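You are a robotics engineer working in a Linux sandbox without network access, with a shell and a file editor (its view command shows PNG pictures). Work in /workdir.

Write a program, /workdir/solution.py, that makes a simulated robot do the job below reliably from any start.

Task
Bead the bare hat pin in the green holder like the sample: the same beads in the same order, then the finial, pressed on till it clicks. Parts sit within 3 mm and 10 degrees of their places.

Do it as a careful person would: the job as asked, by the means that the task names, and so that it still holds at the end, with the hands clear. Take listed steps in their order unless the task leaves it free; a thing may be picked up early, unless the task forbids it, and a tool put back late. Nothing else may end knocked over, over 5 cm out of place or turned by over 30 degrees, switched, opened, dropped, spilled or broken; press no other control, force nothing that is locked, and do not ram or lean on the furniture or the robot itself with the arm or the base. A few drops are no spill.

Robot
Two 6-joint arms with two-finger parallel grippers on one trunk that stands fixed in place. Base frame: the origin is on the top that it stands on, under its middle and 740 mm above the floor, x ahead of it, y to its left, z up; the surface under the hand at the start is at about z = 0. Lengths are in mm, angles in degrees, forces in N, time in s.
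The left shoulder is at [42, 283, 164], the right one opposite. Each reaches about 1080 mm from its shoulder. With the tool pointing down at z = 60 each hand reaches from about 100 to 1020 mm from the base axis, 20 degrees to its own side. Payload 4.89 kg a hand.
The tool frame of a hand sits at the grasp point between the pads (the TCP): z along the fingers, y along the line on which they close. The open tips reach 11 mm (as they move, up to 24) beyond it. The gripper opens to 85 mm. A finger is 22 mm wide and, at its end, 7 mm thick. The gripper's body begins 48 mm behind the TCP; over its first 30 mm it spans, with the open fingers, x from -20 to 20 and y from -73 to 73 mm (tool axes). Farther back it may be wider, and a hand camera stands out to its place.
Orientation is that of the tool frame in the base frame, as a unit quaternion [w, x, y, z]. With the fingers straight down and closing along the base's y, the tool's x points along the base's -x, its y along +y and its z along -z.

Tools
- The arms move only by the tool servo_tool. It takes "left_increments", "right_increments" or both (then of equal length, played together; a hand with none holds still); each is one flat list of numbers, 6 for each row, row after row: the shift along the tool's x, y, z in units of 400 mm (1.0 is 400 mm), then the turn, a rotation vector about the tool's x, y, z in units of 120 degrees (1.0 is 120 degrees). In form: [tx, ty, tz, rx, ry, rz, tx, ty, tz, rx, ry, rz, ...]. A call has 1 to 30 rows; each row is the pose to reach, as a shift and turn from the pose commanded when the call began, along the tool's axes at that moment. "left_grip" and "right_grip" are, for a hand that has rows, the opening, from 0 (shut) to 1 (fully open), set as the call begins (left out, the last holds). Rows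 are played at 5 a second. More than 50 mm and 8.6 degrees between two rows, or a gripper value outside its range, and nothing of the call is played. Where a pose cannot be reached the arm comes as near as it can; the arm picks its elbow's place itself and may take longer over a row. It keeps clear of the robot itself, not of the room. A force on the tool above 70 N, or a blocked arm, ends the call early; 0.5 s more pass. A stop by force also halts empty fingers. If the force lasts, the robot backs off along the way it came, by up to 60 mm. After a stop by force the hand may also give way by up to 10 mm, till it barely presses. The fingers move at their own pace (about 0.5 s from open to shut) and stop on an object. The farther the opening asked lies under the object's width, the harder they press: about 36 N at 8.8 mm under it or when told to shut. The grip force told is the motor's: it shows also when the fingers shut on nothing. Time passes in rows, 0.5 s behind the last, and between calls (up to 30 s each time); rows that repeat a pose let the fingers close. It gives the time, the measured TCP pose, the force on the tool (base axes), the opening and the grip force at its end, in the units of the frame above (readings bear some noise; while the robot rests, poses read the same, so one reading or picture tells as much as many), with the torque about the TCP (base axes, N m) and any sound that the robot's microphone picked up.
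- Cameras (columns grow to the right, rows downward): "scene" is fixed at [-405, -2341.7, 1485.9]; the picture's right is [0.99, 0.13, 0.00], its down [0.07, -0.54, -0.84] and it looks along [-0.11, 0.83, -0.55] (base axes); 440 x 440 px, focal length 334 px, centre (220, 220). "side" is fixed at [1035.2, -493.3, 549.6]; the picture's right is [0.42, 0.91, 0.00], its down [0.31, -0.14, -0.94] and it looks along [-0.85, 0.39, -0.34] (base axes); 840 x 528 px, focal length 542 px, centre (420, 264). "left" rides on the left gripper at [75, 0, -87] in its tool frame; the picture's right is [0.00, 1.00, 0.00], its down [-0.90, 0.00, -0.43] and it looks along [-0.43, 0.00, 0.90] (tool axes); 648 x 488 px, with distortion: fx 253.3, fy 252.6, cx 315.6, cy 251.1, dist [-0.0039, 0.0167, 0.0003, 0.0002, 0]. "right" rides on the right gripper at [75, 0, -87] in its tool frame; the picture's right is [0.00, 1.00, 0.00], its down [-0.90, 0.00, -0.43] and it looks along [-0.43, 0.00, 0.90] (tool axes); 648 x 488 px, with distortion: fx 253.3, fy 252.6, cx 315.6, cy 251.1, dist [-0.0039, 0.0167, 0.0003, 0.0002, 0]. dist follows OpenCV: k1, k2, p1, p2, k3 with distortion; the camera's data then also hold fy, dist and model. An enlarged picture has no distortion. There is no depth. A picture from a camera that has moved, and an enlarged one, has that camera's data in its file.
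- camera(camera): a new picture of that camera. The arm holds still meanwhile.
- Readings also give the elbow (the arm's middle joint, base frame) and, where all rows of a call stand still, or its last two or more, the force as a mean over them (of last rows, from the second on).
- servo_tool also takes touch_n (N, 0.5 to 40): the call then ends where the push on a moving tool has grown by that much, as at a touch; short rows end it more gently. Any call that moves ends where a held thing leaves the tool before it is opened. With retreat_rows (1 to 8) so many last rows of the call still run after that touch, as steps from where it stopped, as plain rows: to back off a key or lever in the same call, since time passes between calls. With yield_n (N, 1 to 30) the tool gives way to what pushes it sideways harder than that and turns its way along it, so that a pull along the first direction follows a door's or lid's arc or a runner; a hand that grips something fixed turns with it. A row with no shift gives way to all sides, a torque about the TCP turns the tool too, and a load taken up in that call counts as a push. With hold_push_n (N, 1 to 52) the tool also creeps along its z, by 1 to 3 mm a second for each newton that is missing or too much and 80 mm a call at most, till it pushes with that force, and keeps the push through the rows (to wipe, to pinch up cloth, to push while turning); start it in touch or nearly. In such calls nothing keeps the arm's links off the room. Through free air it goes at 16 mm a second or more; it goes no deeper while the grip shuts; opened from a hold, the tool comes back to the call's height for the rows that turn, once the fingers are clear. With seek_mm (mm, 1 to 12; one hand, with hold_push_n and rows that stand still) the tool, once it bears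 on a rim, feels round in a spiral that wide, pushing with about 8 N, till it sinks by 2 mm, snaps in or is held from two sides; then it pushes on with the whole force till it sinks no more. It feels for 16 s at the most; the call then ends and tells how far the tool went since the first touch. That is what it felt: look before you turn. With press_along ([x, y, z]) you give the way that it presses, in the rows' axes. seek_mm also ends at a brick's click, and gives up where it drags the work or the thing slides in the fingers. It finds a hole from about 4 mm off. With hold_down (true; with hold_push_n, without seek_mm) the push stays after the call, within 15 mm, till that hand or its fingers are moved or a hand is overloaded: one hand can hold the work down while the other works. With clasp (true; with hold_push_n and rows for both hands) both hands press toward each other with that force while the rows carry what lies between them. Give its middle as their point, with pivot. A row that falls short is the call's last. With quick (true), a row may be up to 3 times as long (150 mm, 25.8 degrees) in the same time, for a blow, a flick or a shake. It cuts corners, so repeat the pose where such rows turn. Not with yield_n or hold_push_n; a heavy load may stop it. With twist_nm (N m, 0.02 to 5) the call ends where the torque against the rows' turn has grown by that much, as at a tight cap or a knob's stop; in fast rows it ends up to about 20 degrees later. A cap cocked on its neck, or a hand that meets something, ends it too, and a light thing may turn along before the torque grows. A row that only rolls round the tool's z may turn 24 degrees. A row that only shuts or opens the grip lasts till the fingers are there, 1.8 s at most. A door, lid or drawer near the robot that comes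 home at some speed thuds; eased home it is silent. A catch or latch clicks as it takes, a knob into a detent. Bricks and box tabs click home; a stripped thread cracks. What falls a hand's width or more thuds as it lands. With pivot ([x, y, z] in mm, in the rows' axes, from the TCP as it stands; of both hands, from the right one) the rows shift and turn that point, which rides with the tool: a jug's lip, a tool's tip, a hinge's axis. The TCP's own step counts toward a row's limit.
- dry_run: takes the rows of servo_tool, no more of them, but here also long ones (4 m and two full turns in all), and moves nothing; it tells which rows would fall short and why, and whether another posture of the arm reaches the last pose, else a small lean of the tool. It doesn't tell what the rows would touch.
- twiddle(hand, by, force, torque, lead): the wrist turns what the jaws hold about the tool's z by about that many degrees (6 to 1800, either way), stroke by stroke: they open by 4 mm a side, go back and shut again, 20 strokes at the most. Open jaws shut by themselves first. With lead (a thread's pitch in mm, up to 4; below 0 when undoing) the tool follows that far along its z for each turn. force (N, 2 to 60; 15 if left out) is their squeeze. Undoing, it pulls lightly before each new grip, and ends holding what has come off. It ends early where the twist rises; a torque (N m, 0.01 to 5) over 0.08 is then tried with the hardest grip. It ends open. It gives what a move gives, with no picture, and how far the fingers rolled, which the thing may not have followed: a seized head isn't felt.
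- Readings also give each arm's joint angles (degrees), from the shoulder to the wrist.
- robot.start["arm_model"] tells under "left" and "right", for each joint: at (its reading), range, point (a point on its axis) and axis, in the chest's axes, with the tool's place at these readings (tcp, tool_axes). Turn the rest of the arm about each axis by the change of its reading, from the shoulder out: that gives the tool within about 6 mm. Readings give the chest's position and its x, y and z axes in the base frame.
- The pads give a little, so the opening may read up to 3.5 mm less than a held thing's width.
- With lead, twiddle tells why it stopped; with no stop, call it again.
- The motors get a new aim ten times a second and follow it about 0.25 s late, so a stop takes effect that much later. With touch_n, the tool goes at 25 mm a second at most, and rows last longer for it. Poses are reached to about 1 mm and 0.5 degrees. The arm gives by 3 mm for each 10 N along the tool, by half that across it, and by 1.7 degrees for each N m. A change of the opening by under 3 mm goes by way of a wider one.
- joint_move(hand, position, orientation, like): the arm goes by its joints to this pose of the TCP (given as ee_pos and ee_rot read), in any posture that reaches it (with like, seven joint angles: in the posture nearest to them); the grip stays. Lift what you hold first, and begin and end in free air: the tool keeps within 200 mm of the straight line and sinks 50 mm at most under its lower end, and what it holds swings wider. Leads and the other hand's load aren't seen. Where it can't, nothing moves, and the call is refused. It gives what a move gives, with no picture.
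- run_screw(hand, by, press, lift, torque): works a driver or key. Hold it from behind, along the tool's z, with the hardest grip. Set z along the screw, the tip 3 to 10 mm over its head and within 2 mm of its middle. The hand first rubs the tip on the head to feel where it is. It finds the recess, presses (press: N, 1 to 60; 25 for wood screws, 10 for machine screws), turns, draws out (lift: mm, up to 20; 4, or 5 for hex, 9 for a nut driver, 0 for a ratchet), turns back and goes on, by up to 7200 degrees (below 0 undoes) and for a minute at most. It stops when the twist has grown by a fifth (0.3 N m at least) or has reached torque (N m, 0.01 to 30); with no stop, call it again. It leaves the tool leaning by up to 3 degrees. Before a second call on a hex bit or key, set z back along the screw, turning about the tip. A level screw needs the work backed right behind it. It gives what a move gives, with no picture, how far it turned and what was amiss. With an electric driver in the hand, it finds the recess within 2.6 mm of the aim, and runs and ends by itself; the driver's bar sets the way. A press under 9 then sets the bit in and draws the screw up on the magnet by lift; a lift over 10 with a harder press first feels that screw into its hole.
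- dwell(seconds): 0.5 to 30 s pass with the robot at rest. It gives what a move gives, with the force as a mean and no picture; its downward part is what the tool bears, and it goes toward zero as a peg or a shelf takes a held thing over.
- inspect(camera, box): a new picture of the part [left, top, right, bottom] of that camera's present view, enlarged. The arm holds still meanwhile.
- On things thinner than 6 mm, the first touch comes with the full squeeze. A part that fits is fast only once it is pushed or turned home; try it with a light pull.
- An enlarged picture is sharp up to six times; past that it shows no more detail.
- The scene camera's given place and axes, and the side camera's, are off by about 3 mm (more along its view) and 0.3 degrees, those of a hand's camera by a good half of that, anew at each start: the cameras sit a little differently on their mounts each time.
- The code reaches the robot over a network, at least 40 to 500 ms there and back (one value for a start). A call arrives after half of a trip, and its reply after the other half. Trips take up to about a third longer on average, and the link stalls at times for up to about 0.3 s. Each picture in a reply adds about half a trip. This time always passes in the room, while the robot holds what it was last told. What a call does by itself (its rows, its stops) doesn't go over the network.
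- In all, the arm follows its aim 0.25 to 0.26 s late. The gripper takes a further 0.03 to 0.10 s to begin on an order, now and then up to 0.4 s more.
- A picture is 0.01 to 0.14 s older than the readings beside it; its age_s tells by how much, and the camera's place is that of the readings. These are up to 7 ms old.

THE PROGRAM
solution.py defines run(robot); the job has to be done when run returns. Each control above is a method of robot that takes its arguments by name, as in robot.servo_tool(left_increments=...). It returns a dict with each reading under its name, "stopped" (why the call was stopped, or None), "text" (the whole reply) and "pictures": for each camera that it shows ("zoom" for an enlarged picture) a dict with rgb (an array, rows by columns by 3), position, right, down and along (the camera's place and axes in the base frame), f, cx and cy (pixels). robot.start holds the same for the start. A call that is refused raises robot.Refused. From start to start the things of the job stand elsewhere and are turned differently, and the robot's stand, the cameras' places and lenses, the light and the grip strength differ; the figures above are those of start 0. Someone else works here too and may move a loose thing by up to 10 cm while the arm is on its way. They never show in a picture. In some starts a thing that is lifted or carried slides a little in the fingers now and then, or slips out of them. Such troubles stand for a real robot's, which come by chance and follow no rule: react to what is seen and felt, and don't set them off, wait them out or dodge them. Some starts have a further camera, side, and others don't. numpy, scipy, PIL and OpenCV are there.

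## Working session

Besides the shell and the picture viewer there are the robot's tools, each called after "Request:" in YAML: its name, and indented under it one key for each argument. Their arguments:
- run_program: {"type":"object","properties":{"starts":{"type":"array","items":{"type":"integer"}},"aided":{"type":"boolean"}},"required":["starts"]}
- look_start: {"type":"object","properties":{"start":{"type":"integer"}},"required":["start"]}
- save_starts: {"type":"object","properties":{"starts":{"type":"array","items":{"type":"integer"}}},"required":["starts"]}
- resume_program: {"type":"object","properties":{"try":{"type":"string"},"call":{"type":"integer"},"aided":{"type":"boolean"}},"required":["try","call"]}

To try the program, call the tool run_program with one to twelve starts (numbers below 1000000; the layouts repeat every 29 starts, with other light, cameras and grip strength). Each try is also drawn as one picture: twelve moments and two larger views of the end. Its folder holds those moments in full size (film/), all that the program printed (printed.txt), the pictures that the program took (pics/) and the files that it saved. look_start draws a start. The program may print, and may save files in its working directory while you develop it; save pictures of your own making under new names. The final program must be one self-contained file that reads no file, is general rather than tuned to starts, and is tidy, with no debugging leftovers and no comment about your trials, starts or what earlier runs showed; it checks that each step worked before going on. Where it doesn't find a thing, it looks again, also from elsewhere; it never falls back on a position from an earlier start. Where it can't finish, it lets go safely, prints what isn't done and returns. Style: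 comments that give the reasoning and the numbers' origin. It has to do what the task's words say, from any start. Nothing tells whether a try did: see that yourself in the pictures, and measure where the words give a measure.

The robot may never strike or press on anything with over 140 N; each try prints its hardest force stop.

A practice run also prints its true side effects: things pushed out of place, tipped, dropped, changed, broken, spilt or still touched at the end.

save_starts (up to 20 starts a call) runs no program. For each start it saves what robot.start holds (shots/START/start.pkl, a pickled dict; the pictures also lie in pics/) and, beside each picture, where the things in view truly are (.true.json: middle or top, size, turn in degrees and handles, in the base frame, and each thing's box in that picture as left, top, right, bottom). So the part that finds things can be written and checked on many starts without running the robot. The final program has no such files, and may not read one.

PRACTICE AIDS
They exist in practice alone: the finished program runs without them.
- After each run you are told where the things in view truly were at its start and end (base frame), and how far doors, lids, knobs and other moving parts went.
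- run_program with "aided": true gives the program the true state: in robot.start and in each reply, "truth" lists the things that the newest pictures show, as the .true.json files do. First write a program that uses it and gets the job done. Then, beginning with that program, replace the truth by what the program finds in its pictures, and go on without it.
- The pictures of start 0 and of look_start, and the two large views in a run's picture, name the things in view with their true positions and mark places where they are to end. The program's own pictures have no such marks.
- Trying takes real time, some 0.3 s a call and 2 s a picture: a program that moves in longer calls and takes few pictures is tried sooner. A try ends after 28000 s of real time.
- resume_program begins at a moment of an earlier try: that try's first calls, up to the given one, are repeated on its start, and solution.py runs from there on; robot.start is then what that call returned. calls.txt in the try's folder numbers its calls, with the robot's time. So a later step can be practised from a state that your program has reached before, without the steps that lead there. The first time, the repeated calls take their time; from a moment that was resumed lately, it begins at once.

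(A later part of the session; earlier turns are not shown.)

```bash
cd /workdir; cat dev/p2_vision.py dev/p3_parts.py
```

```text
# ---------------------------------------------------------------------------------------------
# Shapes, and fitting their edges to pictures
# ---------------------------------------------------------------------------------------------

class Shape:
    """Short pieces of the edges of convex solids, each with the normals of its two faces.
    A piece shows as outline where one face looks at the camera, as a crease where both do."""

    def __init__(self, pieces):
        table = np.array(pieces, float)
        self.point, self.along, self.face_a, self.face_b = (table[:, k:k + 3] for k in (0, 3, 6, 9))
        self.crease, self.rim = table[:, 12] > 0, table[:, 12] > 1

    def seen(self, centre, R, view, creases=True):
        """Indices, pixels, unit normals in the picture and lengths (mm) of the pieces in sight."""
        sight = (view.position - centre) @ R - self.point
        a, b = (sight * self.face_a).sum(1), (sight * self.face_b).sum(1)
        grazing = 0.12 * np.linalg.norm(sight[0])     # faces seen at under 7 degrees show no edge
        k = np.flatnonzero((a * b < 0) | (creases & self.crease & (a > grazing) & (b > grazing)))
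        pixels = view.project(centre + self.point[k] @ R.T)
        along = view.project(centre + (self.point[k] + self.along[k]) @ R.T) - pixels
        return k, pixels, unit(along[:, ::-1] * [1, -1]), np.linalg.norm(along, axis=1) / view.scale(centre)


def solid_edges(rings, step):
    """Edge pieces of the convex solid spanned by rings of corners [ring, corner, xyz]."""
    rings = np.asarray(rings, float)
    ahead = np.roll(rings, -1, 1)
    faces = unit(np.cross(ahead[1:] - rings[:-1], rings[1:] - ahead[:-1]))
    cap = np.broadcast_to(UP, (1,) + rings.shape[1:])
    bands = np.concatenate([-cap, faces, cap])
    pieces = []
    for group in ((rings, ahead, bands[:-1], bands[1:]), (rings[:-1], rings[1:], faces, np.roll(faces, 1, 1))):
        for a, b, face_a, face_b in zip(*(g.reshape(-1, 3) for g in group)):
            n = math.ceil(np.linalg.norm(b - a) / step)
            crease = face_a @ face_b < math.cos(math.radians(25))
            pieces += [[*(a + (b - a) * (k + 0.5) / n), *((b - a) / n), *face_a, *face_b, crease] for k in range(n)]
    return pieces


def turned_edges(profile, sides=24, step=1.5, phase=0.0):
    """A solid of revolution, or a regular prism, from its (radius, height) profile."""
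    corners = heading(phase + np.arange(sides) * 360.0 / sides)
    return solid_edges([r * corners + z * UP for r, z in profile], step)


def box_edges(size, centre, step):
    corners = np.array([(-1, -1, 0), (1, -1, 0), (1, 1, 0), (-1, 1, 0)]) * size / 2 + centre
    return solid_edges([corners - size[2] / 2 * UP, corners + size[2] / 2 * UP], step)


def rim_edges(radius, z):
    """The rim of a hole in the end face at this height."""
    out, face = heading(np.arange(16) * 22.5), np.sign(z) * UP
    return [[*(radius * o + z * UP), *(np.cross(UP, o) * radius * math.pi / 8), *face, *face, 2] for o in out]


def aimed(view, point, radius, scale):
    """The part of a picture about a point, as if taken straight at it with scale pixels per mm."""
    along = unit(point - view.position)
    right = unit(np.cross(view.axes[:, 1], along))
    half = round(radius * scale)
    patch = View(view.position, np.stack([right, np.cross(along, right), along], 1),
                 scale * np.linalg.norm(point - view.position), half, half)
    grid = np.stack(np.meshgrid(*[np.arange(2 * half + 1)] * 2), -1)
    source = view.project(view.position + patch.ray(grid)).astype(np.float32)
    shrink = view.scale(point) / scale
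    rgb = view.rgb.astype(np.float32)
    if shrink > 1.2:
        rgb = cv2.GaussianBlur(rgb, (0, 0), 0.4 * shrink)
    patch.rgb = cv2.remap(rgb, source, None, cv2.INTER_CUBIC, borderMode=cv2.BORDER_REPLICATE).clip(0, 255)
    return patch


def sample_at(image, pixels):
    flat = np.ascontiguousarray(pixels, np.float32).reshape(len(pixels), -1, 2)
    values = cv2.remap(image, flat, None, cv2.INTER_LINEAR, borderMode=cv2.BORDER_REPLICATE)
    return values.reshape(pixels.shape[:-1] + image.shape[2:])


def strength(slope, brightness):
    """0 to 1 for an edge of so many grey levels per pixel: one half at a slope of 2.5 % of the
    brightness. It saturates, so that the finial's faint outline counts beside its highlights."""
    square = (slope / (0.025 * (brightness + 25))) ** 2
    return square / (1 + square)


def edge_maps(rgb, bins=12):
    """Edge strength for each of the directions that an edge's normal may have."""
    image = cv2.GaussianBlur(rgb.astype(np.float32), (0, 0), 0.9)
    gx, gy = (cv2.Sobel(image, cv2.CV_32F, k, 1 - k, scale=1 / 8) for k in (1, 0))
    xx, xy, yy = (cv2.GaussianBlur((a * b).mean(2), (0, 0), 0.8) for a, b in ((gx, gx), (gx, gy), (gy, gy)))
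    brightness = image.mean(2)
    maps = []
    for t in np.arange(bins) * math.pi / bins:
        across = xx * math.cos(t) ** 2 + 2 * xy * math.cos(t) * math.sin(t) + yy * math.sin(t) ** 2
        slope = np.sqrt(np.maximum(across, 0)) - np.sqrt(np.maximum(xx + yy - across, 0))
        maps.append(strength(np.maximum(slope, 0), brightness))
    return np.array(maps, np.float32)


def blurred(maps, pixels):
    """Edge maps that forgive a little in place and in direction."""
    maps = np.array([cv2.GaussianBlur(layer, (0, 0), pixels) for layer in maps])
    return 0.8 * maps + 0.1 * (np.roll(maps, 1, 0) + np.roll(maps, -1, 0))


def normal_bin(normals, bins=12):
    return np.round(np.arctan2(normals[..., 1], normals[..., 0]) * bins / math.pi).astype(int) % bins


def find_edges(view, pixels, normals, reach):
    """Along each normal, the offset (pixels) of the likeliest edge within reach, and its strength."""
    n = math.ceil(2 * reach) + 2
    steps = np.arange(-n - 2, n + 3) / 2
    beside = normals[:, ::-1] * [1, -1]
    line = pixels[:, None] + steps[:, None] * normals[:, None]
    image = view.rgb.astype(np.float32, copy=False)
    profile = sum(sample_at(image, line + s * beside[:, None]) for s in (-1.5, -0.5, 0.5, 1.5)) / 4
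    slope = np.sqrt((ndimage.gaussian_filter1d(profile, 1.4, 1, order=1, mode='nearest') ** 2).mean(2)) * 2
    before, here, after = slope[:, 1:-3], slope[:, 2:-2], slope[:, 3:-1]
    power = strength(here, profile[:, 2:-2].mean(2)) * ((here >= before) & (here > after))
    best = (power * (1 + here / (here.max(1, keepdims=True) + 1e-6))
            * np.exp(-0.5 * (steps[2:-2] / (0.6 * reach)) ** 2)).argmax(1)
    a, b, c, power = (v[np.arange(len(best)), best] for v in (before, here, after, power))
    offset = steps[2:-2][best] + 0.25 * np.clip((a - c) / np.minimum(a - 2 * b + c, -1e-6), -1, 1)
    return offset, power * view.inside(pixels, 3)


def refine(scene, spread, reaches):
    """Move a model onto the edges in the pictures, searching less far (mm) at each round.
    scene(x) lists (shape, centre, R, view); x starts at 0, give or take its spread."""
    spread = np.asarray(spread, float)
    x = np.zeros(len(spread))
    for reach in reaches:
        now = scene(x)
        nudged = [scene(x + d) for d in np.diag(spread * 1e-3)]
        rows, misses, weights = [], [], []
        for i, (shape, centre, R, view) in enumerate(now):
            k, pixels, normals, lengths = shape.seen(centre, R, view)
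            scale = view.scale(centre)
            offset, power = find_edges(view, pixels, normals, max(reach * scale, 1.0))
            moved = [v.project(c + s.point[k] @ M.T) for s, c, M, v in (other[i] for other in nudged)]
            rows.append(((np.array(moved) - pixels) * normals).sum(-1).T * 1e3 / scale)
            misses.append(offset / scale)
            weights.append(power * lengths * np.where(shape.rim[k], 3.0, 1.0))
        J, miss, weight = np.vstack(rows), np.concatenate(misses), np.concatenate(weights)
        step = np.zeros(len(x))
        for width in (1.0, 0.5, 0.35, 0.35):     # stray edges lose their say, round by round
            w = weight / (1 + ((miss - J @ step) / (width * reach)) ** 2) ** 2 / (0.3 + reach) ** 2
            step = np.linalg.solve((J.T * w) @ J + np.eye(len(x)), (J.T * w) @ miss - x / spread)
        x = x + step * spread
    return x


def edge_support(shape, centre, R, view, reach):
    """For each piece in sight: its index, its length and how well an edge bears it out (0 to 1)."""
    k, pixels, normals, lengths = shape.seen(centre, R, view)
    reach = max(reach * view.scale(centre), 1.0)
    offset, power = find_edges(view, pixels, normals, reach)
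    return k, lengths, power * np.exp(-0.5 * (offset / reach) ** 2)


def shift_window(view, guess, radius, span, scale, weigh):
    """A patch about a thing of this radius, at scale pixels per mm, and its weighed edge maps so
    arranged that [bin, row, column] gives all shifts about a pixel, out to span mm."""
    half = math.ceil(scale * span) + 1
    patch = aimed(view, guess, radius + span + 3, scale)
    maps = np.pad(weigh(blurred(edge_maps(patch.rgb), 0.8)), ((0, 0), (half, half), (half, half)), 'edge')
    return patch, np.lib.stride_tricks.sliding_window_view(maps, (2 * half + 1,) * 2, (1, 2))


def shift_search(radius, guess, views, span, scale, weigh):
    """The offsets of all places within span of a guess and, for each view, its shift window and
    the shift that each place makes in it."""
    steps = np.arange(-span, span + 0.1, 1.7 / scale)
    offsets = np.stack(np.meshgrid(steps, steps, steps), -1).reshape(-1, 3)
    offsets = offsets[np.linalg.norm(offsets, axis=1) <= span]
    windows = []
    for view in views:
        patch, shifts = shift_window(view, guess, radius, span, scale, weigh)
        column, row = np.round(patch.project(guess + offsets) - patch.middle + shifts.shape[-1] // 2).astype(int).T
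        windows.append((patch, shifts, row, column))
    return offsets, windows


def shift_sums(shifts, pixels, normals, weights):
    """The weighted sum of the edge maps under a model's pieces, for each shift of the model."""
    column, row = np.round(pixels).astype(int).T
    return np.einsum('i,ijk', weights.astype(np.float32), shifts[normal_bin(normals), row, column])


# ---------------------------------------------------------------------------------------------
# The parts, and their poses in pictures
# ---------------------------------------------------------------------------------------------

def tinted(rgb, hues, saturations, values=(0.08, 1)):
    """1 where a pixel's hue (degrees), saturation and value lie within these ranges, else 0."""
    flat = np.asarray(rgb, np.float32).reshape(1, -1, 3) / 255
    h, s, v = np.moveaxis(cv2.cvtColor(flat, cv2.COLOR_RGB2HSV).reshape(np.shape(rgb)), -1, 0)
    return (((h - hues[0]) % 360 <= hues[1] - hues[0]) & (s >= saturations[0]) & (s <= saturations[1])
            & (v >= values[0]) & (v <= values[1])).astype(np.float32)


class Kind:
    """A kind of part: its colour and its (radius, height) profile, with the hole along z.
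    On a part with flats, x is the normal of one of them."""

    def __init__(self, name, colour, profile, flats=0):
        self.name, self.colour, self.flats = name, colour, flats
        self.bead = profile[0][1] == 0           # a bead's ends are alike: only its upper half is given
        if self.bead:
            profile = [(r, -z) for r, z in profile[:0:-1]] + profile[1 if flats else 0:]
        self.profile = np.array(profile, float)
        r, z = self.profile.T
        sides = flats or 24
        self.height, self.radius = np.ptp(z), np.hypot(r, z).max()
        self.width = 2 * r.max() * (math.cos(math.pi / flats) if flats else 1)
        self.waist = 0.0 if self.bead else z[r.argmax()]
        self.corners = np.vstack([a * heading((np.arange(sides) + 0.5) * 360 / sides) + b * UP for a, b in profile])
        self.planes = np.unique(ConvexHull(self.corners).equations.round(3), axis=0)
        rims = rim_edges(2.2, z[0]) + rim_edges(2.2, z[-1]) if self.bead else rim_edges(1.8, z[0])
        self.shape = Shape(turned_edges(profile, sides, 1.5 if flats else 2.5, 180 / sides) + rims)
        self.rough_attitudes = self.attitudes(45.0)

    def attitudes(self, step):
        """The ways that it can lie, about step degrees apart, upright first."""
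        axes = [UP] + [heading(azimuth, tilt) for tilt in np.arange(step, 91 if self.bead else 121, step)
                       for azimuth in np.arange(0, 359, step / math.sin(math.radians(tilt)))]
        spins = np.arange(0, 360 / self.flats, min(step, 180 / self.flats)) if self.flats else np.zeros(1)
        return np.concatenate([upright_to(axis) @ turn(UP, spins) for axis in axes])


# Profiles were fitted to close pictures of the parts. The colour ranges leave about 8 degrees of
# hue for a camera's cast; the bench's wood has the hue of gold and orange, but is paler. The
# finial is a mirror and takes on the colour of whatever it stands on.
ANY_HUE = (0, 360)
WHEEL = [(9.0, 0), (9.0, 3.55), (7.3, 5)]
BARREL = [(8.45, 0), (8.2, 3.5), (7.35, 7), (5.85, 10)]
ROUND = [(10.05, 0), (9.7, 2.8), (8.65, 5.3), (6.85, 7.4), (4.85, 9)]
CUBE = [(11.3, 0), (11.3, 6.9), (10.0, 8)]
FACETED = [(11.0, 0), (11.0, 4), (6.75, 7)]
BEADS = [Kind('gold wheel bead', ((22, 56), (0.66, 1)), WHEEL, 12),
         Kind('teal barrel bead', ((160, 195), (0.52, 1)), BARREL),
         Kind('white round bead', (ANY_HUE, (0, 0.3), (0.3, 1)), ROUND),
         Kind('pink cube bead', ((308, 348), (0.35, 0.9)), CUBE, 4),
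         Kind('purple faceted bead', ((250, 292), (0.45, 1)), FACETED, 6),
         Kind('red round bead', ((349, 368), (0.68, 1)), ROUND),
         Kind('orange barrel bead', ((15, 42), (0.68, 1), (0.45, 1)), BARREL),
         Kind('blue cube bead', ((208, 236), (0.55, 1)), CUBE, 4)]
FINIAL = Kind('finial', (ANY_HUE, (0, 0.72), (0, 1)),
              [(6, -13), (8.3, -10.2), (8.5, -5), (8.0, 0), (5.9, 5), (3.35, 9.5), (1.1, 13)])


class Part:
    """A part at a pose. Till it has been measured from close by, it counts as a ball."""

    def __init__(self, kind, centre, R, measured=False):
        self.kind, self.centre, self.R, self.measured, self.score = kind, centre, R, measured, 1.0
        self.low, self.high = centre - kind.radius - 1, centre + kind.radius + 1

    def repeats(self, other):
        return other.kind is self.kind and np.linalg.norm(other.centre - self.centre) < 11

    def distance(self, points):
        ball = np.linalg.norm(points - self.centre, axis=-1) - self.kind.radius
        if not self.measured:
            return ball - 1
        planes = self.kind.planes
        return np.maximum(ball, ((points - self.centre) @ self.R @ planes[:, :3].T + planes[:, 3]).max(-1))

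    def edge_shares(self, view, reach):
        """How much of its edges the picture bears out (0 to 1), how much of its hole's rim (0 if
        that is hidden or seen edge on), and the length of edge (mm) that speaks for the pose."""
        k, lengths, support = edge_support(self.kind.shape, self.centre, self.R, view, reach)
        rim = self.kind.shape.rim[k]
        return (lengths @ support / lengths.sum(), support[rim].mean() if lengths[rim].sum() > 10 else 0.0,
                (lengths * (1 + rim)) @ (support - 0.25))

    def colour_share(self, view):
        """How much of its middle has the colour of its kind."""
        return colour_share(self.kind, view, self.centre, 5.0)


def colour_share(kind, view, point, radius):
    across = upright_to(unit(view.position - point))
    spots = np.vstack([radius * r * heading(np.arange(0, 360, 20)) for r in (0.4, 0.7, 1.0)]) @ across.T
    return tinted(sample_at(view.rgb, view.project(point + spots)), *kind.colour).mean()


def try_poses(kind, guess, attitudes, views, span):
    """Each attitude at its best place within span of the guess, best first. Each piece of edge
    pays 0.25 to begin with, so that a pose gains nothing by merely having more edges."""
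    offsets, windows = shift_search(kind.radius, guess, views, span, 2.5, lambda maps: maps - 0.25)
    tried = []
    for R in attitudes:
        scores = -0.05 * np.linalg.norm(offsets, axis=1)     # of equals, the nearest
        for patch, shifts, row, column in windows:
            k, pixels, normals, lengths = kind.shape.seen(guess, R, patch)
            scores = scores + shift_sums(shifts, pixels, normals, lengths * (1 + kind.shape.rim[k]))[row, column]
        scores[guess[2] + offsets[:, 2] + (kind.corners @ R[2]).min() < -2.5] = -999     # sunk in the table
        tried.append((scores.max(), Part(kind, guess + offsets[scores.argmax()], R)))
    return [part for _, part in sorted(tried, key=lambda t: -t[0])]


def locate(kind, guess, views, span=8.0):
    """The part within span of the guess that fits close pictures from several sides best, with
    its shares of edges, rim and colour. The best upright pose and the best others are refined."""
    tried = try_poses(kind, guess, kind.attitudes(15.0), views, span)
    starts = [next(part for part in tried if part.R[2, 2] > 0.999)]
    for part in tried:
        if len(starts) < 5 and all(angle(part.R[:, 2], other.R[:, 2]) > 20 for other in starts):
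            starts.append(part)
    patches, fits = [aimed(view, guess, kind.radius + span + 4, 6.0) for view in views], []
    for start in starts:
        def seen_by(x):     # from one posture to the next, the camera's told place is good to 0.3 mm
            return [patch.remounted(np.r_[shift, 0]) for patch, shift in zip(patches, x[6:].reshape(-1, 2))]

        x = refine(lambda x: [(kind.shape, *moved_pose(start.centre, start.R, x), patch) for patch in seen_by(x)],
                   [2, 2, 2, 10, 10, 10] + [0.3, 0.3] * len(views), (1.3, 1.0, 0.7, 0.5, 0.35))
        part = Part(kind, *moved_pose(start.centre, start.R, x), measured=True)
        edges, rims, lengths = np.transpose([part.edge_shares(patch, 0.3) for patch in seen_by(x)])
        fits.append((lengths.sum(), part, edges.mean(), rims.max()))
    _, part, edges, rim = max(fits, key=lambda fit: fit[0])
    return part, edges, rim, np.mean([part.colour_share(patch) for patch in patches])


def in_fingers(expected, closing, view):
    """The held part as one picture shows it, and its share of edges. It can have slid between
    the pads and rolled about the line on which they close; its size tells how far off it is."""
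    kind = expected.kind
    spins = np.arange(0, 30, 10.0) if kind.flats > 6 else np.zeros(1)      # the pads square up bigger flats
    attitudes = np.concatenate([turn(closing, roll) @ expected.R @ turn(UP, spins)
                                for roll in (0, -10, 10, -20, 20, -30, 30, -45, 45, -60, 60)])
    patch, fits = aimed(view, expected.centre, kind.radius + 13, 10.0), []
    axes = np.stack([np.cross(closing, expected.R[:, 2]), closing, expected.R[:, 2]], 1)
    for start in [expected] + try_poses(kind, expected.centre, attitudes, [view], 9.0)[:2]:
        def pose(x):
            return moved_pose(start.centre, start.R, np.r_[axes @ x[:3], axes @ x[3:]])

        x = refine(lambda x: [(kind.shape, *pose(x), patch)], (3, 1, 3, 2, 10, 8), (1.3, 1.0, 0.7, 0.5, 0.3, 0.2))
        part = Part(kind, *pose(x), measured=True)
        edges, _, length = part.edge_shares(patch, 0.2)
        fits.append((length, part, edges))
    return max(fits, key=lambda fit: fit[0])[1:]


def bead_on_pin(view, base):
    """The kind of bead that rests on this point of an upright pin, or None."""
    toward, scores = unit((view.position - base) * [1, 1, 0]), []
    for kind in BEADS:
        centre = base + kind.height / 2 * UP
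        flank = [centre + 0.47 * kind.width * toward + z * kind.height * UP for z in (-0.15, 0.15)]
        colour = np.mean([colour_share(kind, view, point, 2.5) for point in flank])
        edges = 0.0
        if colour > 0.3 and base[2] + kind.height < FINIAL_SEAT + 2:
            spins = turn(UP, np.arange(0, 360 / (kind.flats or 360), 7.5))
            edges = try_poses(kind, centre, spins, [view], 2.5)[0].edge_shares(view, 0.6)[0]
        scores.append(colour * edges)
    note('   on pin', base[2], np.round(scores, 2))  #DBG
    return BEADS[np.argmax(scores)] if max(scores) > 0.2 else None


def finial_at(view, centre):
    """Whether the finial stands upright within 2 mm of this place."""
    share = try_poses(FINIAL, centre, [np.eye(3)], [view], 2.0)[0].edge_shares(view, 0.6)[0]
    note('   finial on pin', round(share, 2))  #DBG
    return share > 0.45


# Heights on a pin in its stand, measured in pictures: the stopper's top, on which the beads
# rest, the tip, and the lower end of a finial that has snapped on.
STOPPER, TIP, FINIAL_SEAT = 89.5, 187.0, 179.0
# The last 7 mm of the 3 mm pin. Its cone ends in a flat 1.2 mm wide.
PIN_END = Shape([piece for piece in turned_edges([(1.48, -7), (1.48, -2.3), (0.6, 0)], 16, 0.8) if piece[2] > -6.99])


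def find_tip(view, guess, span):
    """Where a picture shows the pin's tip (at the guess's distance), and its share of edges."""
    patch, shifts = shift_window(view, guess, 6.0, span, 6.0, np.sqrt)
    _, pixels, normals, lengths = PIN_END.seen(guess, np.eye(3), patch)
    # The shaft's sides fit anywhere along it. The flat end catches the light, and so settles that.
    grey = np.log(patch.rgb.mean(2) + 20)
    glint = (cv2.GaussianBlur(grey, (0, 0), 2.2) - cv2.GaussianBlur(grey, (0, 0), 6.0)).clip(-0.15, 0.15)
    rim = (len(glint) - shifts.shape[-1]) // 2
    scores = np.float32(shift_sums(shifts, pixels, normals, lengths / lengths.sum()) + glint[rim:-rim, rim:-rim])
    peaks = np.argwhere(scores == cv2.dilate(scores, np.ones((7, 7))))
    fits = []
    for row, column in sorted(peaks, key=lambda peak: -scores[tuple(peak)])[:12]:     # lettering scores too
        start = view.position + patch.ray((column + rim, row + rim)) * np.linalg.norm(guess - view.position)
        close = aimed(view, start, 10, 10.0)
        across = close.axes[:, :2]
        x = refine(lambda x: [(PIN_END, start + across @ x, np.eye(3), close)], (1, 1), (0.4, 0.3, 0.2))
        tip = start + across @ x
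        _, lengths, support = edge_support(PIN_END, tip, np.eye(3), close, 0.25)
        share = lengths @ support / lengths.sum()
        fits.append((share + sample_at(glint, patch.project(tip)[None])[0], tip, share))
    return max(fits, key=lambda fit: fit[0])[1:]


def fit_sights(sights, tip):
    """The camera's mount error and the tip's shift that explain (view, pixel) sightings of the
    tip, and how many of those agree within 0.6 mm. The ones that fit worst are left out."""
    spread = np.array([2, 2, 2, 0.2, 0.2, 0.2, 4, 4, 1.0])

    def misses(x, some):
        return np.array([(view.remounted(x[:6]).project(tip + x[6:]) - pixel) / view.scale(tip)
                         for view, pixel in some]).reshape(-1, 2)

    def fit(some):
        return least_squares(lambda x: np.r_[misses(x, some).ravel() / 0.25, x / spread], np.zeros(9)), some

    best, sights = fit(sights)
    while sights and np.linalg.norm(misses(best.x, sights), axis=1).max() > 0.6:
        best, sights = min((fit(sights[:k] + sights[k + 1:]) for k in range(len(sights))), key=lambda f: f[0].cost)
    note('calibrated', best.x, np.linalg.norm(misses(best.x, sights), axis=1))  #DBG
    return best.x, len(sights)
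```

```bash
cd /workdir; cat dev/p4_room.py dev/p5_grasp.py
```

```text
# ---------------------------------------------------------------------------------------------
# The bench: what stands on it, and finding that in pictures from above
# ---------------------------------------------------------------------------------------------

# The workplace is the bench between and ahead of the arms. What lies beyond it is not looked at
# and is kept clear of: trays beside the arms, tall displays farther out and ahead.
WORKPLACE = Box((290, -15, 0), 0, (720, 900, 100))
BEYOND = ([Box((150, y, 22), 0, (700, 800, 45)) for y in (-868, 868)]
          + [Box((700, y, 165), 0, (700, 800, 330)) for y in (-900, 900)] + [Box((1040, 0, 165), 0, (600, 1200, 330))])
PITCH = 2.0
GRID = np.stack(np.meshgrid(np.arange(-80, 700, PITCH), np.arange(-500, 460, PITCH), [0.0], indexing='ij'), -1)[:, :, 0]

# Size and colour of the holder's green plate, a grey bead board and the sample's wooden foot.
PLATE = ((90, 60, 8), ((110, 200), (0.15, 0.7)))
BOARD = ((170, 120, 10), (ANY_HUE, (0, 0.25), (0.25, 1)))
FOOT = ((110, 60, 40), ((28, 52), (0.25, 0.72), (0.4, 1)))


def fit_slab(slab, views):
    """A box on the table, moved and turned onto its edges in the pictures."""
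    shape = Shape(box_edges(2 * slab.half, np.zeros(3), 4.0))
    near = [view for view in views if view.inside(view.project(slab.centre), -30)]
    x = refine(lambda x: [(shape, slab.centre + [x[0], x[1], 0], turn(UP, slab.yaw + x[2]), view) for view in near],
               (4, 4, 3), (6, 4, 3, 2)) if near else np.zeros(3)
    return Box(slab.centre + [x[0], x[1], 0], slab.yaw + x[2], 2 * slab.half)


def find_slabs(views, size, colour):
    """The boxes of this size and colour that stand on the table, the surest first. Laid on the
    plane of their tops, all pictures agree about their rims."""
    edges, inside, seen = 0, 0, 0.2
    for view in views:
        pixels = view.project(GRID + size[2] * UP)
        flat = sample_at(cv2.GaussianBlur(view.rgb, (0, 0), 1), pixels)
        here = view.inside(pixels, 4).astype(np.float32)
        edges, inside, seen = edges + edge_maps(flat) ** 2 * here, inside + tinted(flat, *colour) * here, seen + here
    edges, inside = blurred(edges / seen, 1.0), inside / seen
    reach = math.ceil(math.hypot(*size[:2]) / 2 / PITCH) + 1
    about = PITCH * np.stack(np.mgrid[-reach:reach + 1, -reach:reach + 1], -1)
    yaws, scores = np.arange(0.0, 180, 4), []
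    for yaw in yaws:
        axes = turn(UP, yaw)[:2, :2]
        beyond = np.abs(about @ axes) - np.divide(size[:2], 2)
        layers = [(edges[normal_bin(axes[::-1, k])], (np.abs(beyond[..., k]) <= PITCH / 2) & (beyond[..., 1 - k] < 0))
                  for k in (0, 1)] + [(inside, beyond.max(-1) < 0)]
        ends, sides, filled = (np.maximum(cv2.filter2D(layer, -1, (mask / mask.sum()).astype(np.float32)), 0)
                               for layer, mask in layers)
        scores.append(np.sqrt(ends * sides) * filled)
    best, best_yaw, found = np.max(scores, 0), yaws[np.argmax(scores, 0)], []
    while best.max() > 0.18:        # a real one scores 0.3 to 0.75, wood grain and stains up to 0.12
        k = np.unravel_index(best.argmax(), best.shape)
        found.append(fit_slab(Box(GRID[k] + size[2] / 2 * UP, best_yaw[k], size), views))
        note('   slab', size, found[-1].centre, round(found[-1].yaw), round(best[k], 2))  #DBG
        best[found[-1].distance(GRID) < size[1] / 2 - 10] = 0
    return found


def facing(foot, views):
    """The sample's foot, turned so that its y points back to the card."""
    card = Shape(box_edges(np.array([80, 1, 190]), np.array([0, 26, 115]), 4.0))

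    def support(box):
        seen = [edge_support(card, box.centre, box.R, view, 2.0) for view in views]
        return sum(lengths @ share for _, lengths, share in seen)

    return max((Box(foot.centre, foot.yaw + half, 2 * foot.half) for half in (0, 180)), key=support)


class Room:
    """What is known of the bench."""

    def __init__(self, arms):
        self.bases = [arm.foot for arm in arms]
        self.plate = self.foot = self.tip = None
        self.boards, self.parts, self.stack = [], [], []

    def on_pin(self, z):
        return np.r_[self.tip[:2], z + self.tip[2] - TIP]

    def stack_top(self):
        return STOPPER + sum(kind.height for kind in self.stack)

    def pin(self):
        """The holder's post, and the pin with what is on it."""
        tops = STOPPER + np.cumsum([kind.height for kind in self.stack])
        return ([Drum(self.tip, 10, 81), Drum(self.tip, 7, STOPPER), Drum(self.tip, 1.5, self.tip[2])]
                + [Drum(self.tip, kind.profile[:, 0].max(), self.on_pin(z)[2] + (0 if kind.bead else 2))
                   for kind, z in zip(self.stack, tops)])

    def sample(self):
        """Its foot, its pin, and its card: 80 wide, 230 high and 26 behind the pin."""
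        foot = self.foot
        return [foot, Drum(foot.centre, 12, 206), Box(foot.centre + foot.R @ [0, 26, 95], foot.yaw, (82, 6, 232))]

    def tall(self):
        return MAST + self.bases + self.pin() + self.sample()

    def bolts(self, height=15):
        return [Drum(self.plate.centre + self.plate.R @ [x, 0, 0], 7.5, height) for x in (-32, 32)]

    def solids(self):
        if self.tip is None:        # nothing on the workplace is higher than the sample's card
            return MAST + BEYOND + [Box((450, 0, 120), 0, (560, 440, 240)), Box((550, 0, 120), 0, (460, 1000, 240))]
        solids = MAST + BEYOND + self.pin() + self.sample() + [self.plate] + self.bolts()
        for board in self.boards:   # five pegs stand on it; allow for them either way round
            pegs = itertools.product((-56, -28, 0, 28, 56), (-30, 30), [0])
            solids += [board] + [Drum(board.centre + board.R @ peg, 2, 17) for peg in pegs]
        return solids + self.parts

    def ground(self, point):
        """The height of what a part at this place rests on."""
        return max([0.0] + [slab.high[2] for slab in [self.plate] + self.boards
                            if slab.distance(np.r_[point[:2], 1]) < 0])

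    def part_at(self, point):
        return next((part for part in self.parts if np.linalg.norm(part.centre - point) < 11), None)

    def clear(self, point):
        self.parts = [part for part in self.parts if np.linalg.norm(part.centre - point) >= 11]

    def put(self, part):
        """Note a part, in place of what was taken to be there."""
        self.clear(part.centre)
        self.parts.append(part)


def ring_fit(kind, guess, views):
    """The part near the guess whose outline is most nearly closed in pictures from afar, and how
    closed: the geometric mean of its edges, by which a board's sharp corner loses to a faint ring."""
    offsets, windows = shift_search(kind.radius, guess, views, 8.0, 1.5, lambda maps: np.log(maps + 0.02))
    best = (-np.inf, None)
    for R in kind.rough_attitudes:
        scores = 0
        for patch, shifts, row, column in windows:
            _, pixels, normals, lengths = kind.shape.seen(guess, R, patch, creases=False)
            scores = scores + shift_sums(shifts, pixels, normals, lengths / lengths.sum())[row, column] / len(views)
        scores[guess[2] + offsets[:, 2] + (kind.corners @ R[2]).min() < -2.5] = -99     # sunk in the table
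        if scores.max() > best[0]:
            best = (scores.max(), Part(kind, guess + offsets[scores.argmax()], R))
    return math.exp(best[0]), best[1]


def spot(kind, views, room, taken):
    """Likely places of such parts in pictures from afar, as (score, part), best first."""
    guesses = []
    for view in views:
        if view.blobs is None:      # where edges of all directions gather, unlike along grain or a rim
            view.blobs = np.exp(np.log(blurred(edge_maps(view.rgb), 6.0) + 0.01).mean(0))
        chance = view.blobs * cv2.GaussianBlur(tinted(view.rgb, *kind.colour), (0, 0), 4) ** 2
        for row, column in np.argwhere((chance == cv2.dilate(chance, np.ones((13, 13)))) & (chance > 0.015)):
            point = view.at_height((column, row), 19.0)       # the ray meets a part on a board first
            point = point if room.ground(point) else view.at_height((column, row), 9.0)
            if WORKPLACE.distance(point) < 0:
                guesses.append((chance[row, column], point, view))
    tall = room.tall()
    taken = tall + room.bolts(40) + taken
    found, tried = [], []
    for _, point, view in sorted(guesses, key=lambda guess: -guess[0]):
        if len(tried) == (80 if kind is FINIAL else 20):
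            break
        if any(np.linalg.norm(point - other) < 7 for other in tried) or clearance(point[None, None], 0, taken)[0] < 2:
            continue
        free = in_sight([v.position for v in views], point, tall)
        near = [v for v, ok in zip(views, free) if ok and (v is view or v.inside(v.project(point), 16))]
        if view in near:
            tried.append(point)
            score, part = ring_fit(kind, point, near[:4])
            if clearance(part.centre[None, None], 0, taken)[0] > 3:
                found.append((score * np.mean([part.colour_share(v) for v in near]), part))
    found.sort(key=lambda f: -f[0])
    return [f for k, f in enumerate(found) if all(np.linalg.norm(f[1].centre - g[1].centre) > 12 for g in found[:k])]


# ---------------------------------------------------------------------------------------------
# Choosing how to hold a part, and how to bring it over the pin
# ---------------------------------------------------------------------------------------------

APPROACH = 45.0     # the hand comes in straight over this much, along its fingers
LIFT = 8.0          # and first lifts a part by this much: a peg is 6 mm long

Grasp = collections.namedtuple('Grasp', 'cost p R opening width')


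class Load:
    """A part in the fingers: its middle (with a covariance) and its attitude in the tool frame."""

    def __init__(self, kind, middle, attitude, grasp):
        self.kind, self.middle, self.attitude, self.grasp = kind, middle, attitude, grasp
        self.doubt = np.diag([0.3, 0.2, 0.3]) ** 2

    def correct(self, rows, miss, spreads):
        step, self.doubt = weigh_in(self.doubt, rows, miss, spreads)
        self.middle = self.middle + step

    def hole(self):
        """The way along its hole that is to point up on the pin; a bead can go on either way."""
        axis = self.attitude[:, 2]
        return -axis if self.kind.bead and axis @ [0.5, 0, -0.87] < 0 else axis


def grasp_options(part, to_thread):
    """Poses of the hand about a part, as arrays in the order of Grasp's fields. To be threaded,
    it must be held across its hole."""
    kind, axis = part.kind, part.R[:, 2]
    if kind.flats or axis[2] > 0.99:
        first = part.R[:, 0]
    else:
        first = unit(np.cross(UP, axis))
    count = kind.flats or 24
    sides = [(y, kind.width) for y in turn(axis, np.arange(count) * 360.0 / count) @ first]
    if kind.bead and not to_thread:
        sides += [(axis, kind.height), (-axis, kind.height)]
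    sides = [(y, width) for y, width in sides if abs(y[2]) < 0.65]
    if not sides:
        return None
    # The pads are 22 wide. A leaning hand, or one beside something, grips near their corner.
    k, lean, off_middle, depth, spare = (grid.ravel() for grid in np.meshgrid(
        range(len(sides)), (0.0, -15, 15, -30, 30, -42, 42, -52, 52, -62, 62), 
        (0.0, -3, 3, -5.5, 5.5, -7.5, 7.5, -8.7, 8.7), (2.0, 2.8, 3.7, 4.7, 5.7, 6.7, 7.7), (10.0, 4.0)))
    y, width = np.array([y for y, _ in sides])[k], np.array([width for _, width in sides])[k]
    R = Rotation.from_rotvec(np.radians(lean)[:, None] * y)
    z = R.apply(unit(y[:, 2:] * y - UP))
    R = np.stack([np.cross(y, z), y, z], -1)
    reach = np.array([fingertip(w) for _, w in sides])[k] - depth
    p = part.centre + kind.waist * axis - off_middle[:, None] * R[..., 0] - reach[:, None] * z
    inset = np.minimum(depth, 11 - np.abs(off_middle))
    cost = (0.12 * np.maximum(7 - inset, 0) ** 1.5 + 0.02 * np.abs(off_middle) + 0.008 * np.abs(lean)
            + 2 * np.abs(y[:, 2]) + 0.7 * (spare < 5))
    if not kind.flats:      # a round part touches each pad at one point, which must be well on it
        cost[inset < 2.7] = np.inf
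    if to_thread:
        # Over the pin, the hand leans by the angle between the hole and its fingers. The camera
        # should then be on top, where it looks along the hole rather than across it.
        over = np.degrees(np.arctan2(R[..., 0] @ axis, -z @ axis))
        over = (over + 60) % 180 - 60 if kind.bead else over
        cost = np.where((over > -46) & (over < 96), cost + 0.005 * np.abs(over - 10) + 0.02 * np.maximum(-over, 0), np.inf)
    return cost, p, R, width + spare, width


def plan_grasps(arm, part, solids, to_thread):
    """Grasps in which the arm touches nothing else on its way in and out, best first."""
    options = grasp_options(part, to_thread)
    if options is None:
        return
    cost, p, R, opening, width = options
    floor = max(part.centre[2] + (part.kind.corners @ part.R[2]).min(), 0.0)
    close = [solid for solid in solids if solid.distance(part.centre) < 70]
    beside = [solid for solid in close if solid.high[2] > floor + 2]
    # The fingertips alone rule out most. They keep 1 mm from all things, and more where they can.
    for wide, shut in set(zip(opening, width)):
        balls = np.vstack([hand_balls(w)[hand_balls(w)[:, 2] > 8] for w in (wide, shut)])
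        k = np.flatnonzero((opening == wide) & (width == shut) & np.isfinite(cost))
        low = (p[k, 2:] + R[k, 2] @ balls[:, :3].T - balls[:, 3]).min(1) < floor + 1.0
        cost[k[low]], k = np.inf, k[~low]
        centres = p[k, None] + balls[:, :3] @ R[k].transpose(0, 2, 1)
        gap = clearance(centres, balls[:, 3], beside, 6.0)
        cost[k] = np.where(gap < 1.0, np.inf, cost[k] + 0.03 * (6 - gap) ** 2)
    q = arm.chain.inverse(p, R)
    cost += 0.002 * np.nan_to_num(np.abs(q - arm.q).max(1), nan=np.inf, posinf=np.inf)
    order = np.argsort(cost)[:np.isfinite(cost).sum()]
    # Per heading of the hand a few will do, as the rest of the arm cares little for the others.
    tries = collections.Counter()
    way = [(0, 0), (5, 0), (12, 0), (25, 0), (APPROACH, 0), (0, LIFT), (20, LIFT), (APPROACH, LIFT)]
    for k in order:
        tries[R[k].tobytes()] += 1
        if tries[R[k].tobytes()] > 4:
            continue
        places = [p[k] - back * R[k][:, 2] + up * UP for back, up in way]
        if arm.pose_gaps(places, R[k], opening[k], solids).min() > 0.7:
            yield Grasp(cost[k], p[k], R[k], opening[k], width[k])


def plan_threading(arm, room, load, solids, yaws=np.arange(-180.0, 180, 15)):
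    """Orientations of the tool that set its load's hole upright over the pin, best first, each
    with the lowest height to which it can bring the load's middle."""
    kind, middle = load.kind, load.middle
    level = upright_to(TOOL_DOWN @ load.hole()).T @ TOOL_DOWN
    seat = (room.stack_top() + 1.0 if kind.bead else FINIAL_SEAT - 0.5) + kind.height / 2
    heights = np.r_[np.arange(TIP + kind.height / 2 + 24, seat, -4.0), seat]
    plans = []
    for R in turn(UP, yaws) @ level:
        places = [room.on_pin(z) - R @ middle for z in heights]
        gaps = arm.pose_gaps(places, R, kind.width + 10, solids)
        reached = np.cumprod(gaps > 1.5).astype(bool)
        lowest = heights[reached][-1] if reached.any() else np.inf
        # A bead that is 10 mm down the pin slides the rest of the way by itself.
        if lowest <= (max(seat, TIP - 10 + kind.height / 2) if kind.bead else seat):
            q = arm.chain.inverse(places[0], R)[0]
            room_above = arm.pose_gaps(places[0] + 20 * UP, R, kind.width + 10, solids)[0]
            plans.append((0.03 * (lowest - seat) + 0.1 * max(25 - room_above, 0) + 0.004 * np.abs(q - arm.q).max()
                          + 0.01 * max(abs(q[5]) - 130, 0), R, lowest))
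    return [plan[1:] for plan in sorted(plans, key=lambda plan: plan[0])]


def standoff(arm, room, load, R, solids):
    """The nearest place of the tool over the pin from which the camera sees its tip beside the
    held part, between or ahead of the fingers."""
    kind, middle, ahead = load.kind, load.middle, unit(np.cross(R[:, 1], UP))
    steps = sorted(itertools.product((10, 16, 22, 28, 35), (0, -8, 8, -16, 16, -24, 24)), key=lambda s: s[0] + abs(s[1]))
    for up, aside in steps:
        centre = room.tip + (kind.height / 2 + up) * UP + aside * ahead
        p = centre - R @ middle
        eye = arm.camera_at(p, R).position
        hidden = np.linalg.norm(np.cross(centre - eye, unit(room.tip - eye))) < kind.radius + 3
        if not hidden and arm.pose_gaps(p, R, kind.width, solids)[0] > 5:
            return p
    return None
```

```bash
cd /workdir; sed -n 1,270p dev/p6_job.py
```

```text
# ---------------------------------------------------------------------------------------------
# The job
# ---------------------------------------------------------------------------------------------

# The idle arm stands folded up and faces back, which turns its shoulder away from the workplace.
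PARKED = np.array([-160.0, 0, 35, 35, 90, 0])


class Job:
    def __init__(self, robot):
        self.arms = [Arm(robot, 'right'), Arm(robot, 'left')]
        self.room = Room(self.arms)
        self.order = None       # the sample's beads, from the bottom up
        self.leads = []         # parts that pictures from afar suggest, each with its score
        self.rejected = []      # leads that a closer look did not bear out
        self.load = None
        self.failed = []        # grasps that did not work

    # -- Moving and looking ---------------------------------------------------------------------

    def other(self, arm):
        return self.arms[arm is self.arms[0]]

    def solids(self, arm=None):
        """What the working arm has to keep clear of, or another arm once it is the working one."""
        other = self.other(arm or self.arm)
        return self.room.solids() + other.solids(PARKED if other is self.arm else other.q)

    def travel(self, p, R):
        ball = np.r_[self.load.middle, self.load.kind.radius] if self.load else None
        return self.arm.travel(p, R, self.solids(), ball)

    def park(self):
        (p,), (R,) = self.arm.chain.forward(PARKED)
        if np.linalg.norm(self.arm.p - p) > 5 and not self.travel(p, R):
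            raise Trouble(f'the {self.arm.side} arm has no free way to stand back')

    def use(self, arm):
        """Make this the working arm."""
        if arm is not self.arm:
            self.park()
            self.arm = arm
            self.room.tip = self.room.tip if arm.tip is None else arm.tip
        if arm.tip is None and self.room.tip is not None:
            self.calibrate()

    def viewpoints(self, arm, point, directions, distances, hiders):
        """Poses of an arm that show a point from one of these directions, the handiest first."""
        grid = list(itertools.product(np.reshape(directions, (-1, 3)), distances))
        eyes = point + np.array([direction * distance for direction, distance in grid])
        eyes = eyes[in_sight(eyes, point, hiders + self.other(arm).solids(PARKED))]
        R = np.concatenate([tool_axes(np.arange(-180.0, 180, 20), lean) for lean in (-25.0, 0.0, 20.0, 40.0)])
        d = np.einsum('ei,rij->erj', point - eyes, R @ CAMERA_AXES)
        # In the upper middle of the picture, which the fingers leave free.
        e, r = np.nonzero((np.abs(d[..., 0]) < 0.45 * d[..., 2]) & (d[..., 1] > -0.6 * d[..., 2]) & (d[..., 1] < 0))
        p, R = eyes[e] - R[r] @ CAMERA_AT, R[r]
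        q = arm.chain.inverse(p, R)
        cost = np.abs(q - arm.q).max(1) + 0.5 * np.linalg.norm(eyes[e] - point, axis=1)
        order, solids = np.argsort(cost)[:np.isfinite(cost).sum()], self.solids(arm)
        for first in range(0, len(order), 100):
            k = order[first:first + 100]
            yield from ((p[i], R[i]) for i in k[arm.gaps(q[k], arm.width, solids) > 20])

    def view(self, point, radius, directions, distances, hiders=None):
        """A picture of what lies about a point, from one of these directions; None if there is none."""
        hiders = self.room.tall() if hiders is None else hiders
        for p, R in itertools.islice(self.viewpoints(self.arm, point, directions, distances, hiders), 0, 12, 3):
            if self.travel(p, R):
                return self.arm.look(point, radius)
        return None

    # -- Getting to know the bench --------------------------------------------------------------

    def overview(self, shift=0.0):
        """Eight pictures of the workplace, from four stations well above the sample's card."""
        views, R = [], tool_axes(0.0)
        mirror = 1 if self.arm.side == 'right' else -1
        for x, y, ahead, across in ((450, -190, 0, (-320, 30)), (165, -190, -20, (-320, 30)),
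                                    (165, 70, -20, (220, -180)), (450, 70, 0, (220, -180))):
            eye = np.array([x + shift, mirror * y + shift, 440.0])
            if self.travel(eye - R @ CAMERA_AT, R):
                views += [self.arm.look(np.array([x + ahead, mirror * v, 0.0]), 200) for v in across]
        return views

    def survey(self):
        """Find the holder, the sample, the boards and the loose parts."""
        room, views = self.room, []
        for arm, shift in itertools.product(self.arms, (0.0, 60.0)):
            self.arm = self.other(arm)
            self.use(arm)
            views = self.overview(shift) + (views if shift else [])
            plates, feet = (find_slabs(views, *slab) if views else [] for slab in (PLATE, FOOT))
            if plates and feet:
                break
        else:
            raise Trouble('the green holder and the sample were not both found')
        room.plate, room.foot, room.boards = plates[0], facing(feet[0], views), find_slabs(views, *BOARD)
        room.tip = np.r_[room.plate.centre[:2], TIP]
        self.calibrate()
        views = [view.remounted(self.arm.mount) for view in views]
        room.plate, room.foot, *room.boards = (fit_slab(slab, views) for slab in [room.plate, room.foot] + room.boards)
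        self.take_stock(views, BEADS + [FINIAL])

    def calibrate(self):
        """A camera sits up to 4 mm from where the robot says, and a hole has 0.7 mm to spare. So
        look at the pin's tip from all sides, and solve for both the tip and the camera's seat."""
        arm, room, sights = self.arm, self.room, []
        # Yaw and lean of the hand, the tip's place in the picture (as tangents) and its distance.
        stations = ((100, 0, 0, 0, 165), (50, 35, 0, -0.6, 130), (20, 10, 0, -0.1, 300), (0, 0, 0, 0, 165),
                    (-30, 0, 0.55, -0.2, 150), (-70, 10, -0.55, -0.3, 150), (-110, 0, 0, 0, 165), (-150, 20, 0, -0.3, 165))
        for extra in (0, 25):
            for yaw, lean, right, down, distance in stations:
                R = tool_axes(yaw + extra + np.array([0.0, -15, 15, -30, 30, -50, 50]), float(lean))
                p = room.tip - R @ (CAMERA_AT + CAMERA_AXES @ unit([right, down, 1]) * (distance + extra))
                free = (arm.pose_gaps(p, R, arm.width, self.solids()) > 18) & in_sight(p + R @ CAMERA_AT, room.tip, room.sample())
                if free.any() and self.travel(p[free][0], R[free][0]):
                    view = arm.look(room.tip, 20)
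                    seen, share = find_tip(view, room.tip, 10.0)
                    note('   tip', yaw, seen - room.tip, round(share, 2))  #DBG
                    if share > 0.55:
                        sights.append((view, view.project(seen)))
            x, agreeing = fit_sights(sights, room.tip)
            if agreeing >= 6:
                arm.mount, arm.tip = x[:6], room.tip + x[6:]
                room.tip = arm.tip
                return
        raise Trouble(f"the {arm.side} camera could not make out the pin's tip")

    def take_stock(self, views, kinds):
        """Note where parts of these kinds seem to lie. Where two kinds claim one place, the
        better score stands in the room, but the other is still worth a closer look."""
        room, claims = self.room, []
        for kind in kinds:
            beads = [part for part in room.parts if part.kind.bead and part.measured]
            beads += [part for score, part in claims if score > 0.45]
            found = spot(kind, views, room, [] if kind.bead else beads)
            claims += [(score, part) for score, part in found[:5] if score > 0.1]
            note('   spot', kind.name, [(round(float(s), 2), p.centre.round().tolist()) for s, p in found[:3]])  #DBG
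        claims.sort(key=lambda claim: -claim[0])
        for k, (score, part) in enumerate(claims):
            outbid = any(np.linalg.norm(part.centre - other.centre) < 11 for _, other in claims[:k])
            part.score = score / 2 if outbid else score
            if not outbid and score > (0.4 if part.kind.bead else 0.33) and room.part_at(part.centre) is None:
                room.put(part)
            self.leads = [part] + [old for old in self.leads if not part.repeats(old)]

    def read_sample(self):
        """The sample's beads from the bottom up, as two pictures from different sides agree."""
        foot, readings = self.room.foot, []
        for side, slant in ((-20, 58), (20, 58), (0, 45), (-45, 55), (45, 55), (0, 68)):
            view = self.view(np.r_[foot.centre[:2], 140], 65, heading(foot.yaw - 90 + side + np.array([0, -8, 8]), slant),
                             (190, 240, 290, 340), self.room.pin() + MAST)
            if view is None:
                continue
            beads, z = [], STOPPER
            while (kind := bead_on_pin(view, np.r_[foot.centre[:2], z])) is not None:
                beads.append(kind)
                z += kind.height
            note('sample', [kind.name for kind in beads])  #DBG
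            # The beads fill the pin up to the finial; a shorter reading needs a third picture.
            if beads and readings.count(beads) >= (1 if z > FINIAL_SEAT - 10 else 2):
                return beads
            readings.append(beads)
        raise Trouble("the sample's beads could not be read")

    # -- Finding a part -------------------------------------------------------------------------

    def measure(self, lead):
        """Close pictures of a place from several sides. Notes the part there and returns it, or
        None if it is not of the lead's kind."""
        kind, guess, views, part = lead.kind, lead.centre, [], None
        directions = np.vstack([heading(np.arange(0.0, 360, 20), slant) for slant in (12, 32, 45, 58)])
        # A part of the right kind shows 0.5 to 0.9 of its edges, a lookalike up to 0.45. The fewer
        # the pictures, the easier they are to fit; one alone tells no distance.
        for needed, hopeless in ((1.0, 0.38), (0.62, 0.42), (0.54, 0.44), (0.5, 0.46), (0.48, 1.0)):
            # From straight above, the finial mirrors the bench and has hardly an outline.
            fresh = directions[directions[:, 2] < (0.9 if kind is FINIAL or not views else 1)]
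            apart = np.min([angle(fresh, view.position - guess) for view in views] + [np.full(len(fresh), 90)], 0)
            view = next(filter(None, (self.view(guess, 28, fresh[apart > least], (180, 230, 290, 360))
                                      for least in (55, 35, 18) if (apart > least).any())), None)
            if view is None:
                break
            views.append(view)
            fitted, edges, rim, colour = locate(kind, guess, views, 10.0)
            note('   measure', kind.name, len(views), fitted.centre, round(angle(fitted.R[:, 2], UP)), np.round([edges, rim, colour], 2))  #DBG
            if edges > needed and colour > 0.4 and (rim > 0.5 or not kind.bead):
                part = fitted
            if part or edges < hopeless or colour < 0.15:
                break
        if part is None:
            self.rejected.append(lead)
            if lead in self.room.parts and views and (colour < 0.15 if kind.bead else edges < 0.38):
                self.room.clear(guess)
            return None
        if abs(part.R[2, 2] if kind.bead else max(part.R[2, 2], 0)) > 0.99:     # under 8 degrees: it stands on its end
            part.R = turn(UP, math.degrees(math.atan2(part.R[1, 0], part.R[0, 0])))
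        self.room.put(part)
        return part

    def handiest_arm(self, lead):
        """The arm with the best grasp for a part standing there; changing arms counts against it."""
        centre = np.r_[lead.centre[:2], self.room.ground(lead.centre) + lead.kind.height / 2]
        standing = Part(lead.kind, centre, np.eye(3))

        def cost(arm):
            solids = [solid for solid in self.solids(arm) if not isinstance(solid, Part)]
            grasp = next(plan_grasps(arm, standing, solids, False), None)
            return (grasp.cost if grasp else 9) + (0 if arm is self.arm else 1.5)

        return min(self.arms, key=cost)

    def search(self, near, round_):
        """New pictures: first about the place where a part was last seen, then of the whole
        workplace, with each arm, and at last at a slant, to see under and behind things."""
        if round_ > 1:
            self.use(self.other(self.arm))
        if round_ == 0:
            middle = np.r_[np.clip(near[:2], WORKPLACE.low[:2], WORKPLACE.high[:2]), 0]
            views = [self.view(middle, 170, heading(azimuth + np.arange(-60.0, 61, 30), 25), (380, 440), [])
                     for azimuth in (180, 300, 60)]
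        elif round_ < 3:
            views = self.overview(25.0 * round_)
        else:
            directions = heading(120 * round_ + np.arange(-60.0, 61, 30), 30)
            views = [self.view(np.array([x, y * way, 0.0]), 170, directions, (380, 440), [])
                     for x, way in ((70, 1), (290, -1), (510, 1)) for y in (-330, -110, 110, 330)]
        return [view for view in views if view]

    def find(self, kind, near):
        """A part of this kind, measured. near is where one was last seen, if it has gone astray."""
        for round_ in range(7):
            # Faint leads, and those that came to nothing before, get their turn in later rounds.
            leads = [lead for lead in self.leads if lead.kind is kind and lead.score > (0.1 if round_ > 1 else 0.25)
                     and sum(map(lead.repeats, self.rejected)) <= (9 if lead.score == 1 else round_ // 3)]
            for lead in sorted(leads, key=lambda lead: -lead.score)[:4]:
                self.leads.remove(lead)
                if not lead.measured:
                    self.use(self.handiest_arm(lead))
                part = self.measure(lead)
                if part:
                    return part
                near = lead.centre if near is None else near
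            if round_ < 6 and (round_ or near is not None):
                self.take_stock(self.search(near, round_), BEADS if kind.bead else BEADS + [FINIAL])
        raise Missing(f'no {kind.name} was found')

    # -- Handling a part ------------------------------------------------------------------------

    def grasps(self, arm, part, to_thread):
        solids = [solid for solid in self.solids(arm) if solid is not part]
        for grasp in plan_grasps(arm, part, solids, to_thread):
            if any(side == arm.side and np.linalg.norm(p - grasp.p) < 15 and np.linalg.norm(turn_between(R, grasp.R)) < 20
                   for side, p, R in self.failed):
                continue
            load = Load(part.kind, grasp.R.T @ (part.centre - grasp.p), grasp.R.T @ part.R, grasp)
            if not to_thread or plan_threading(arm, self.room, load, solids, np.arange(-180.0, 180, 45)):
                yield grasp

    def holding(self):
        """The pads give by up to 3.5 mm; empty, the fingers would be 9 mm narrower than the part."""
        return self.load is not None and self.arm.width > self.load.grasp.width - 5

    def check_hold(self):
        if not self.holding():
            kind, self.load = self.load.kind, None
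            raise Trouble(f'the {kind.name} slipped out of the fingers')
```

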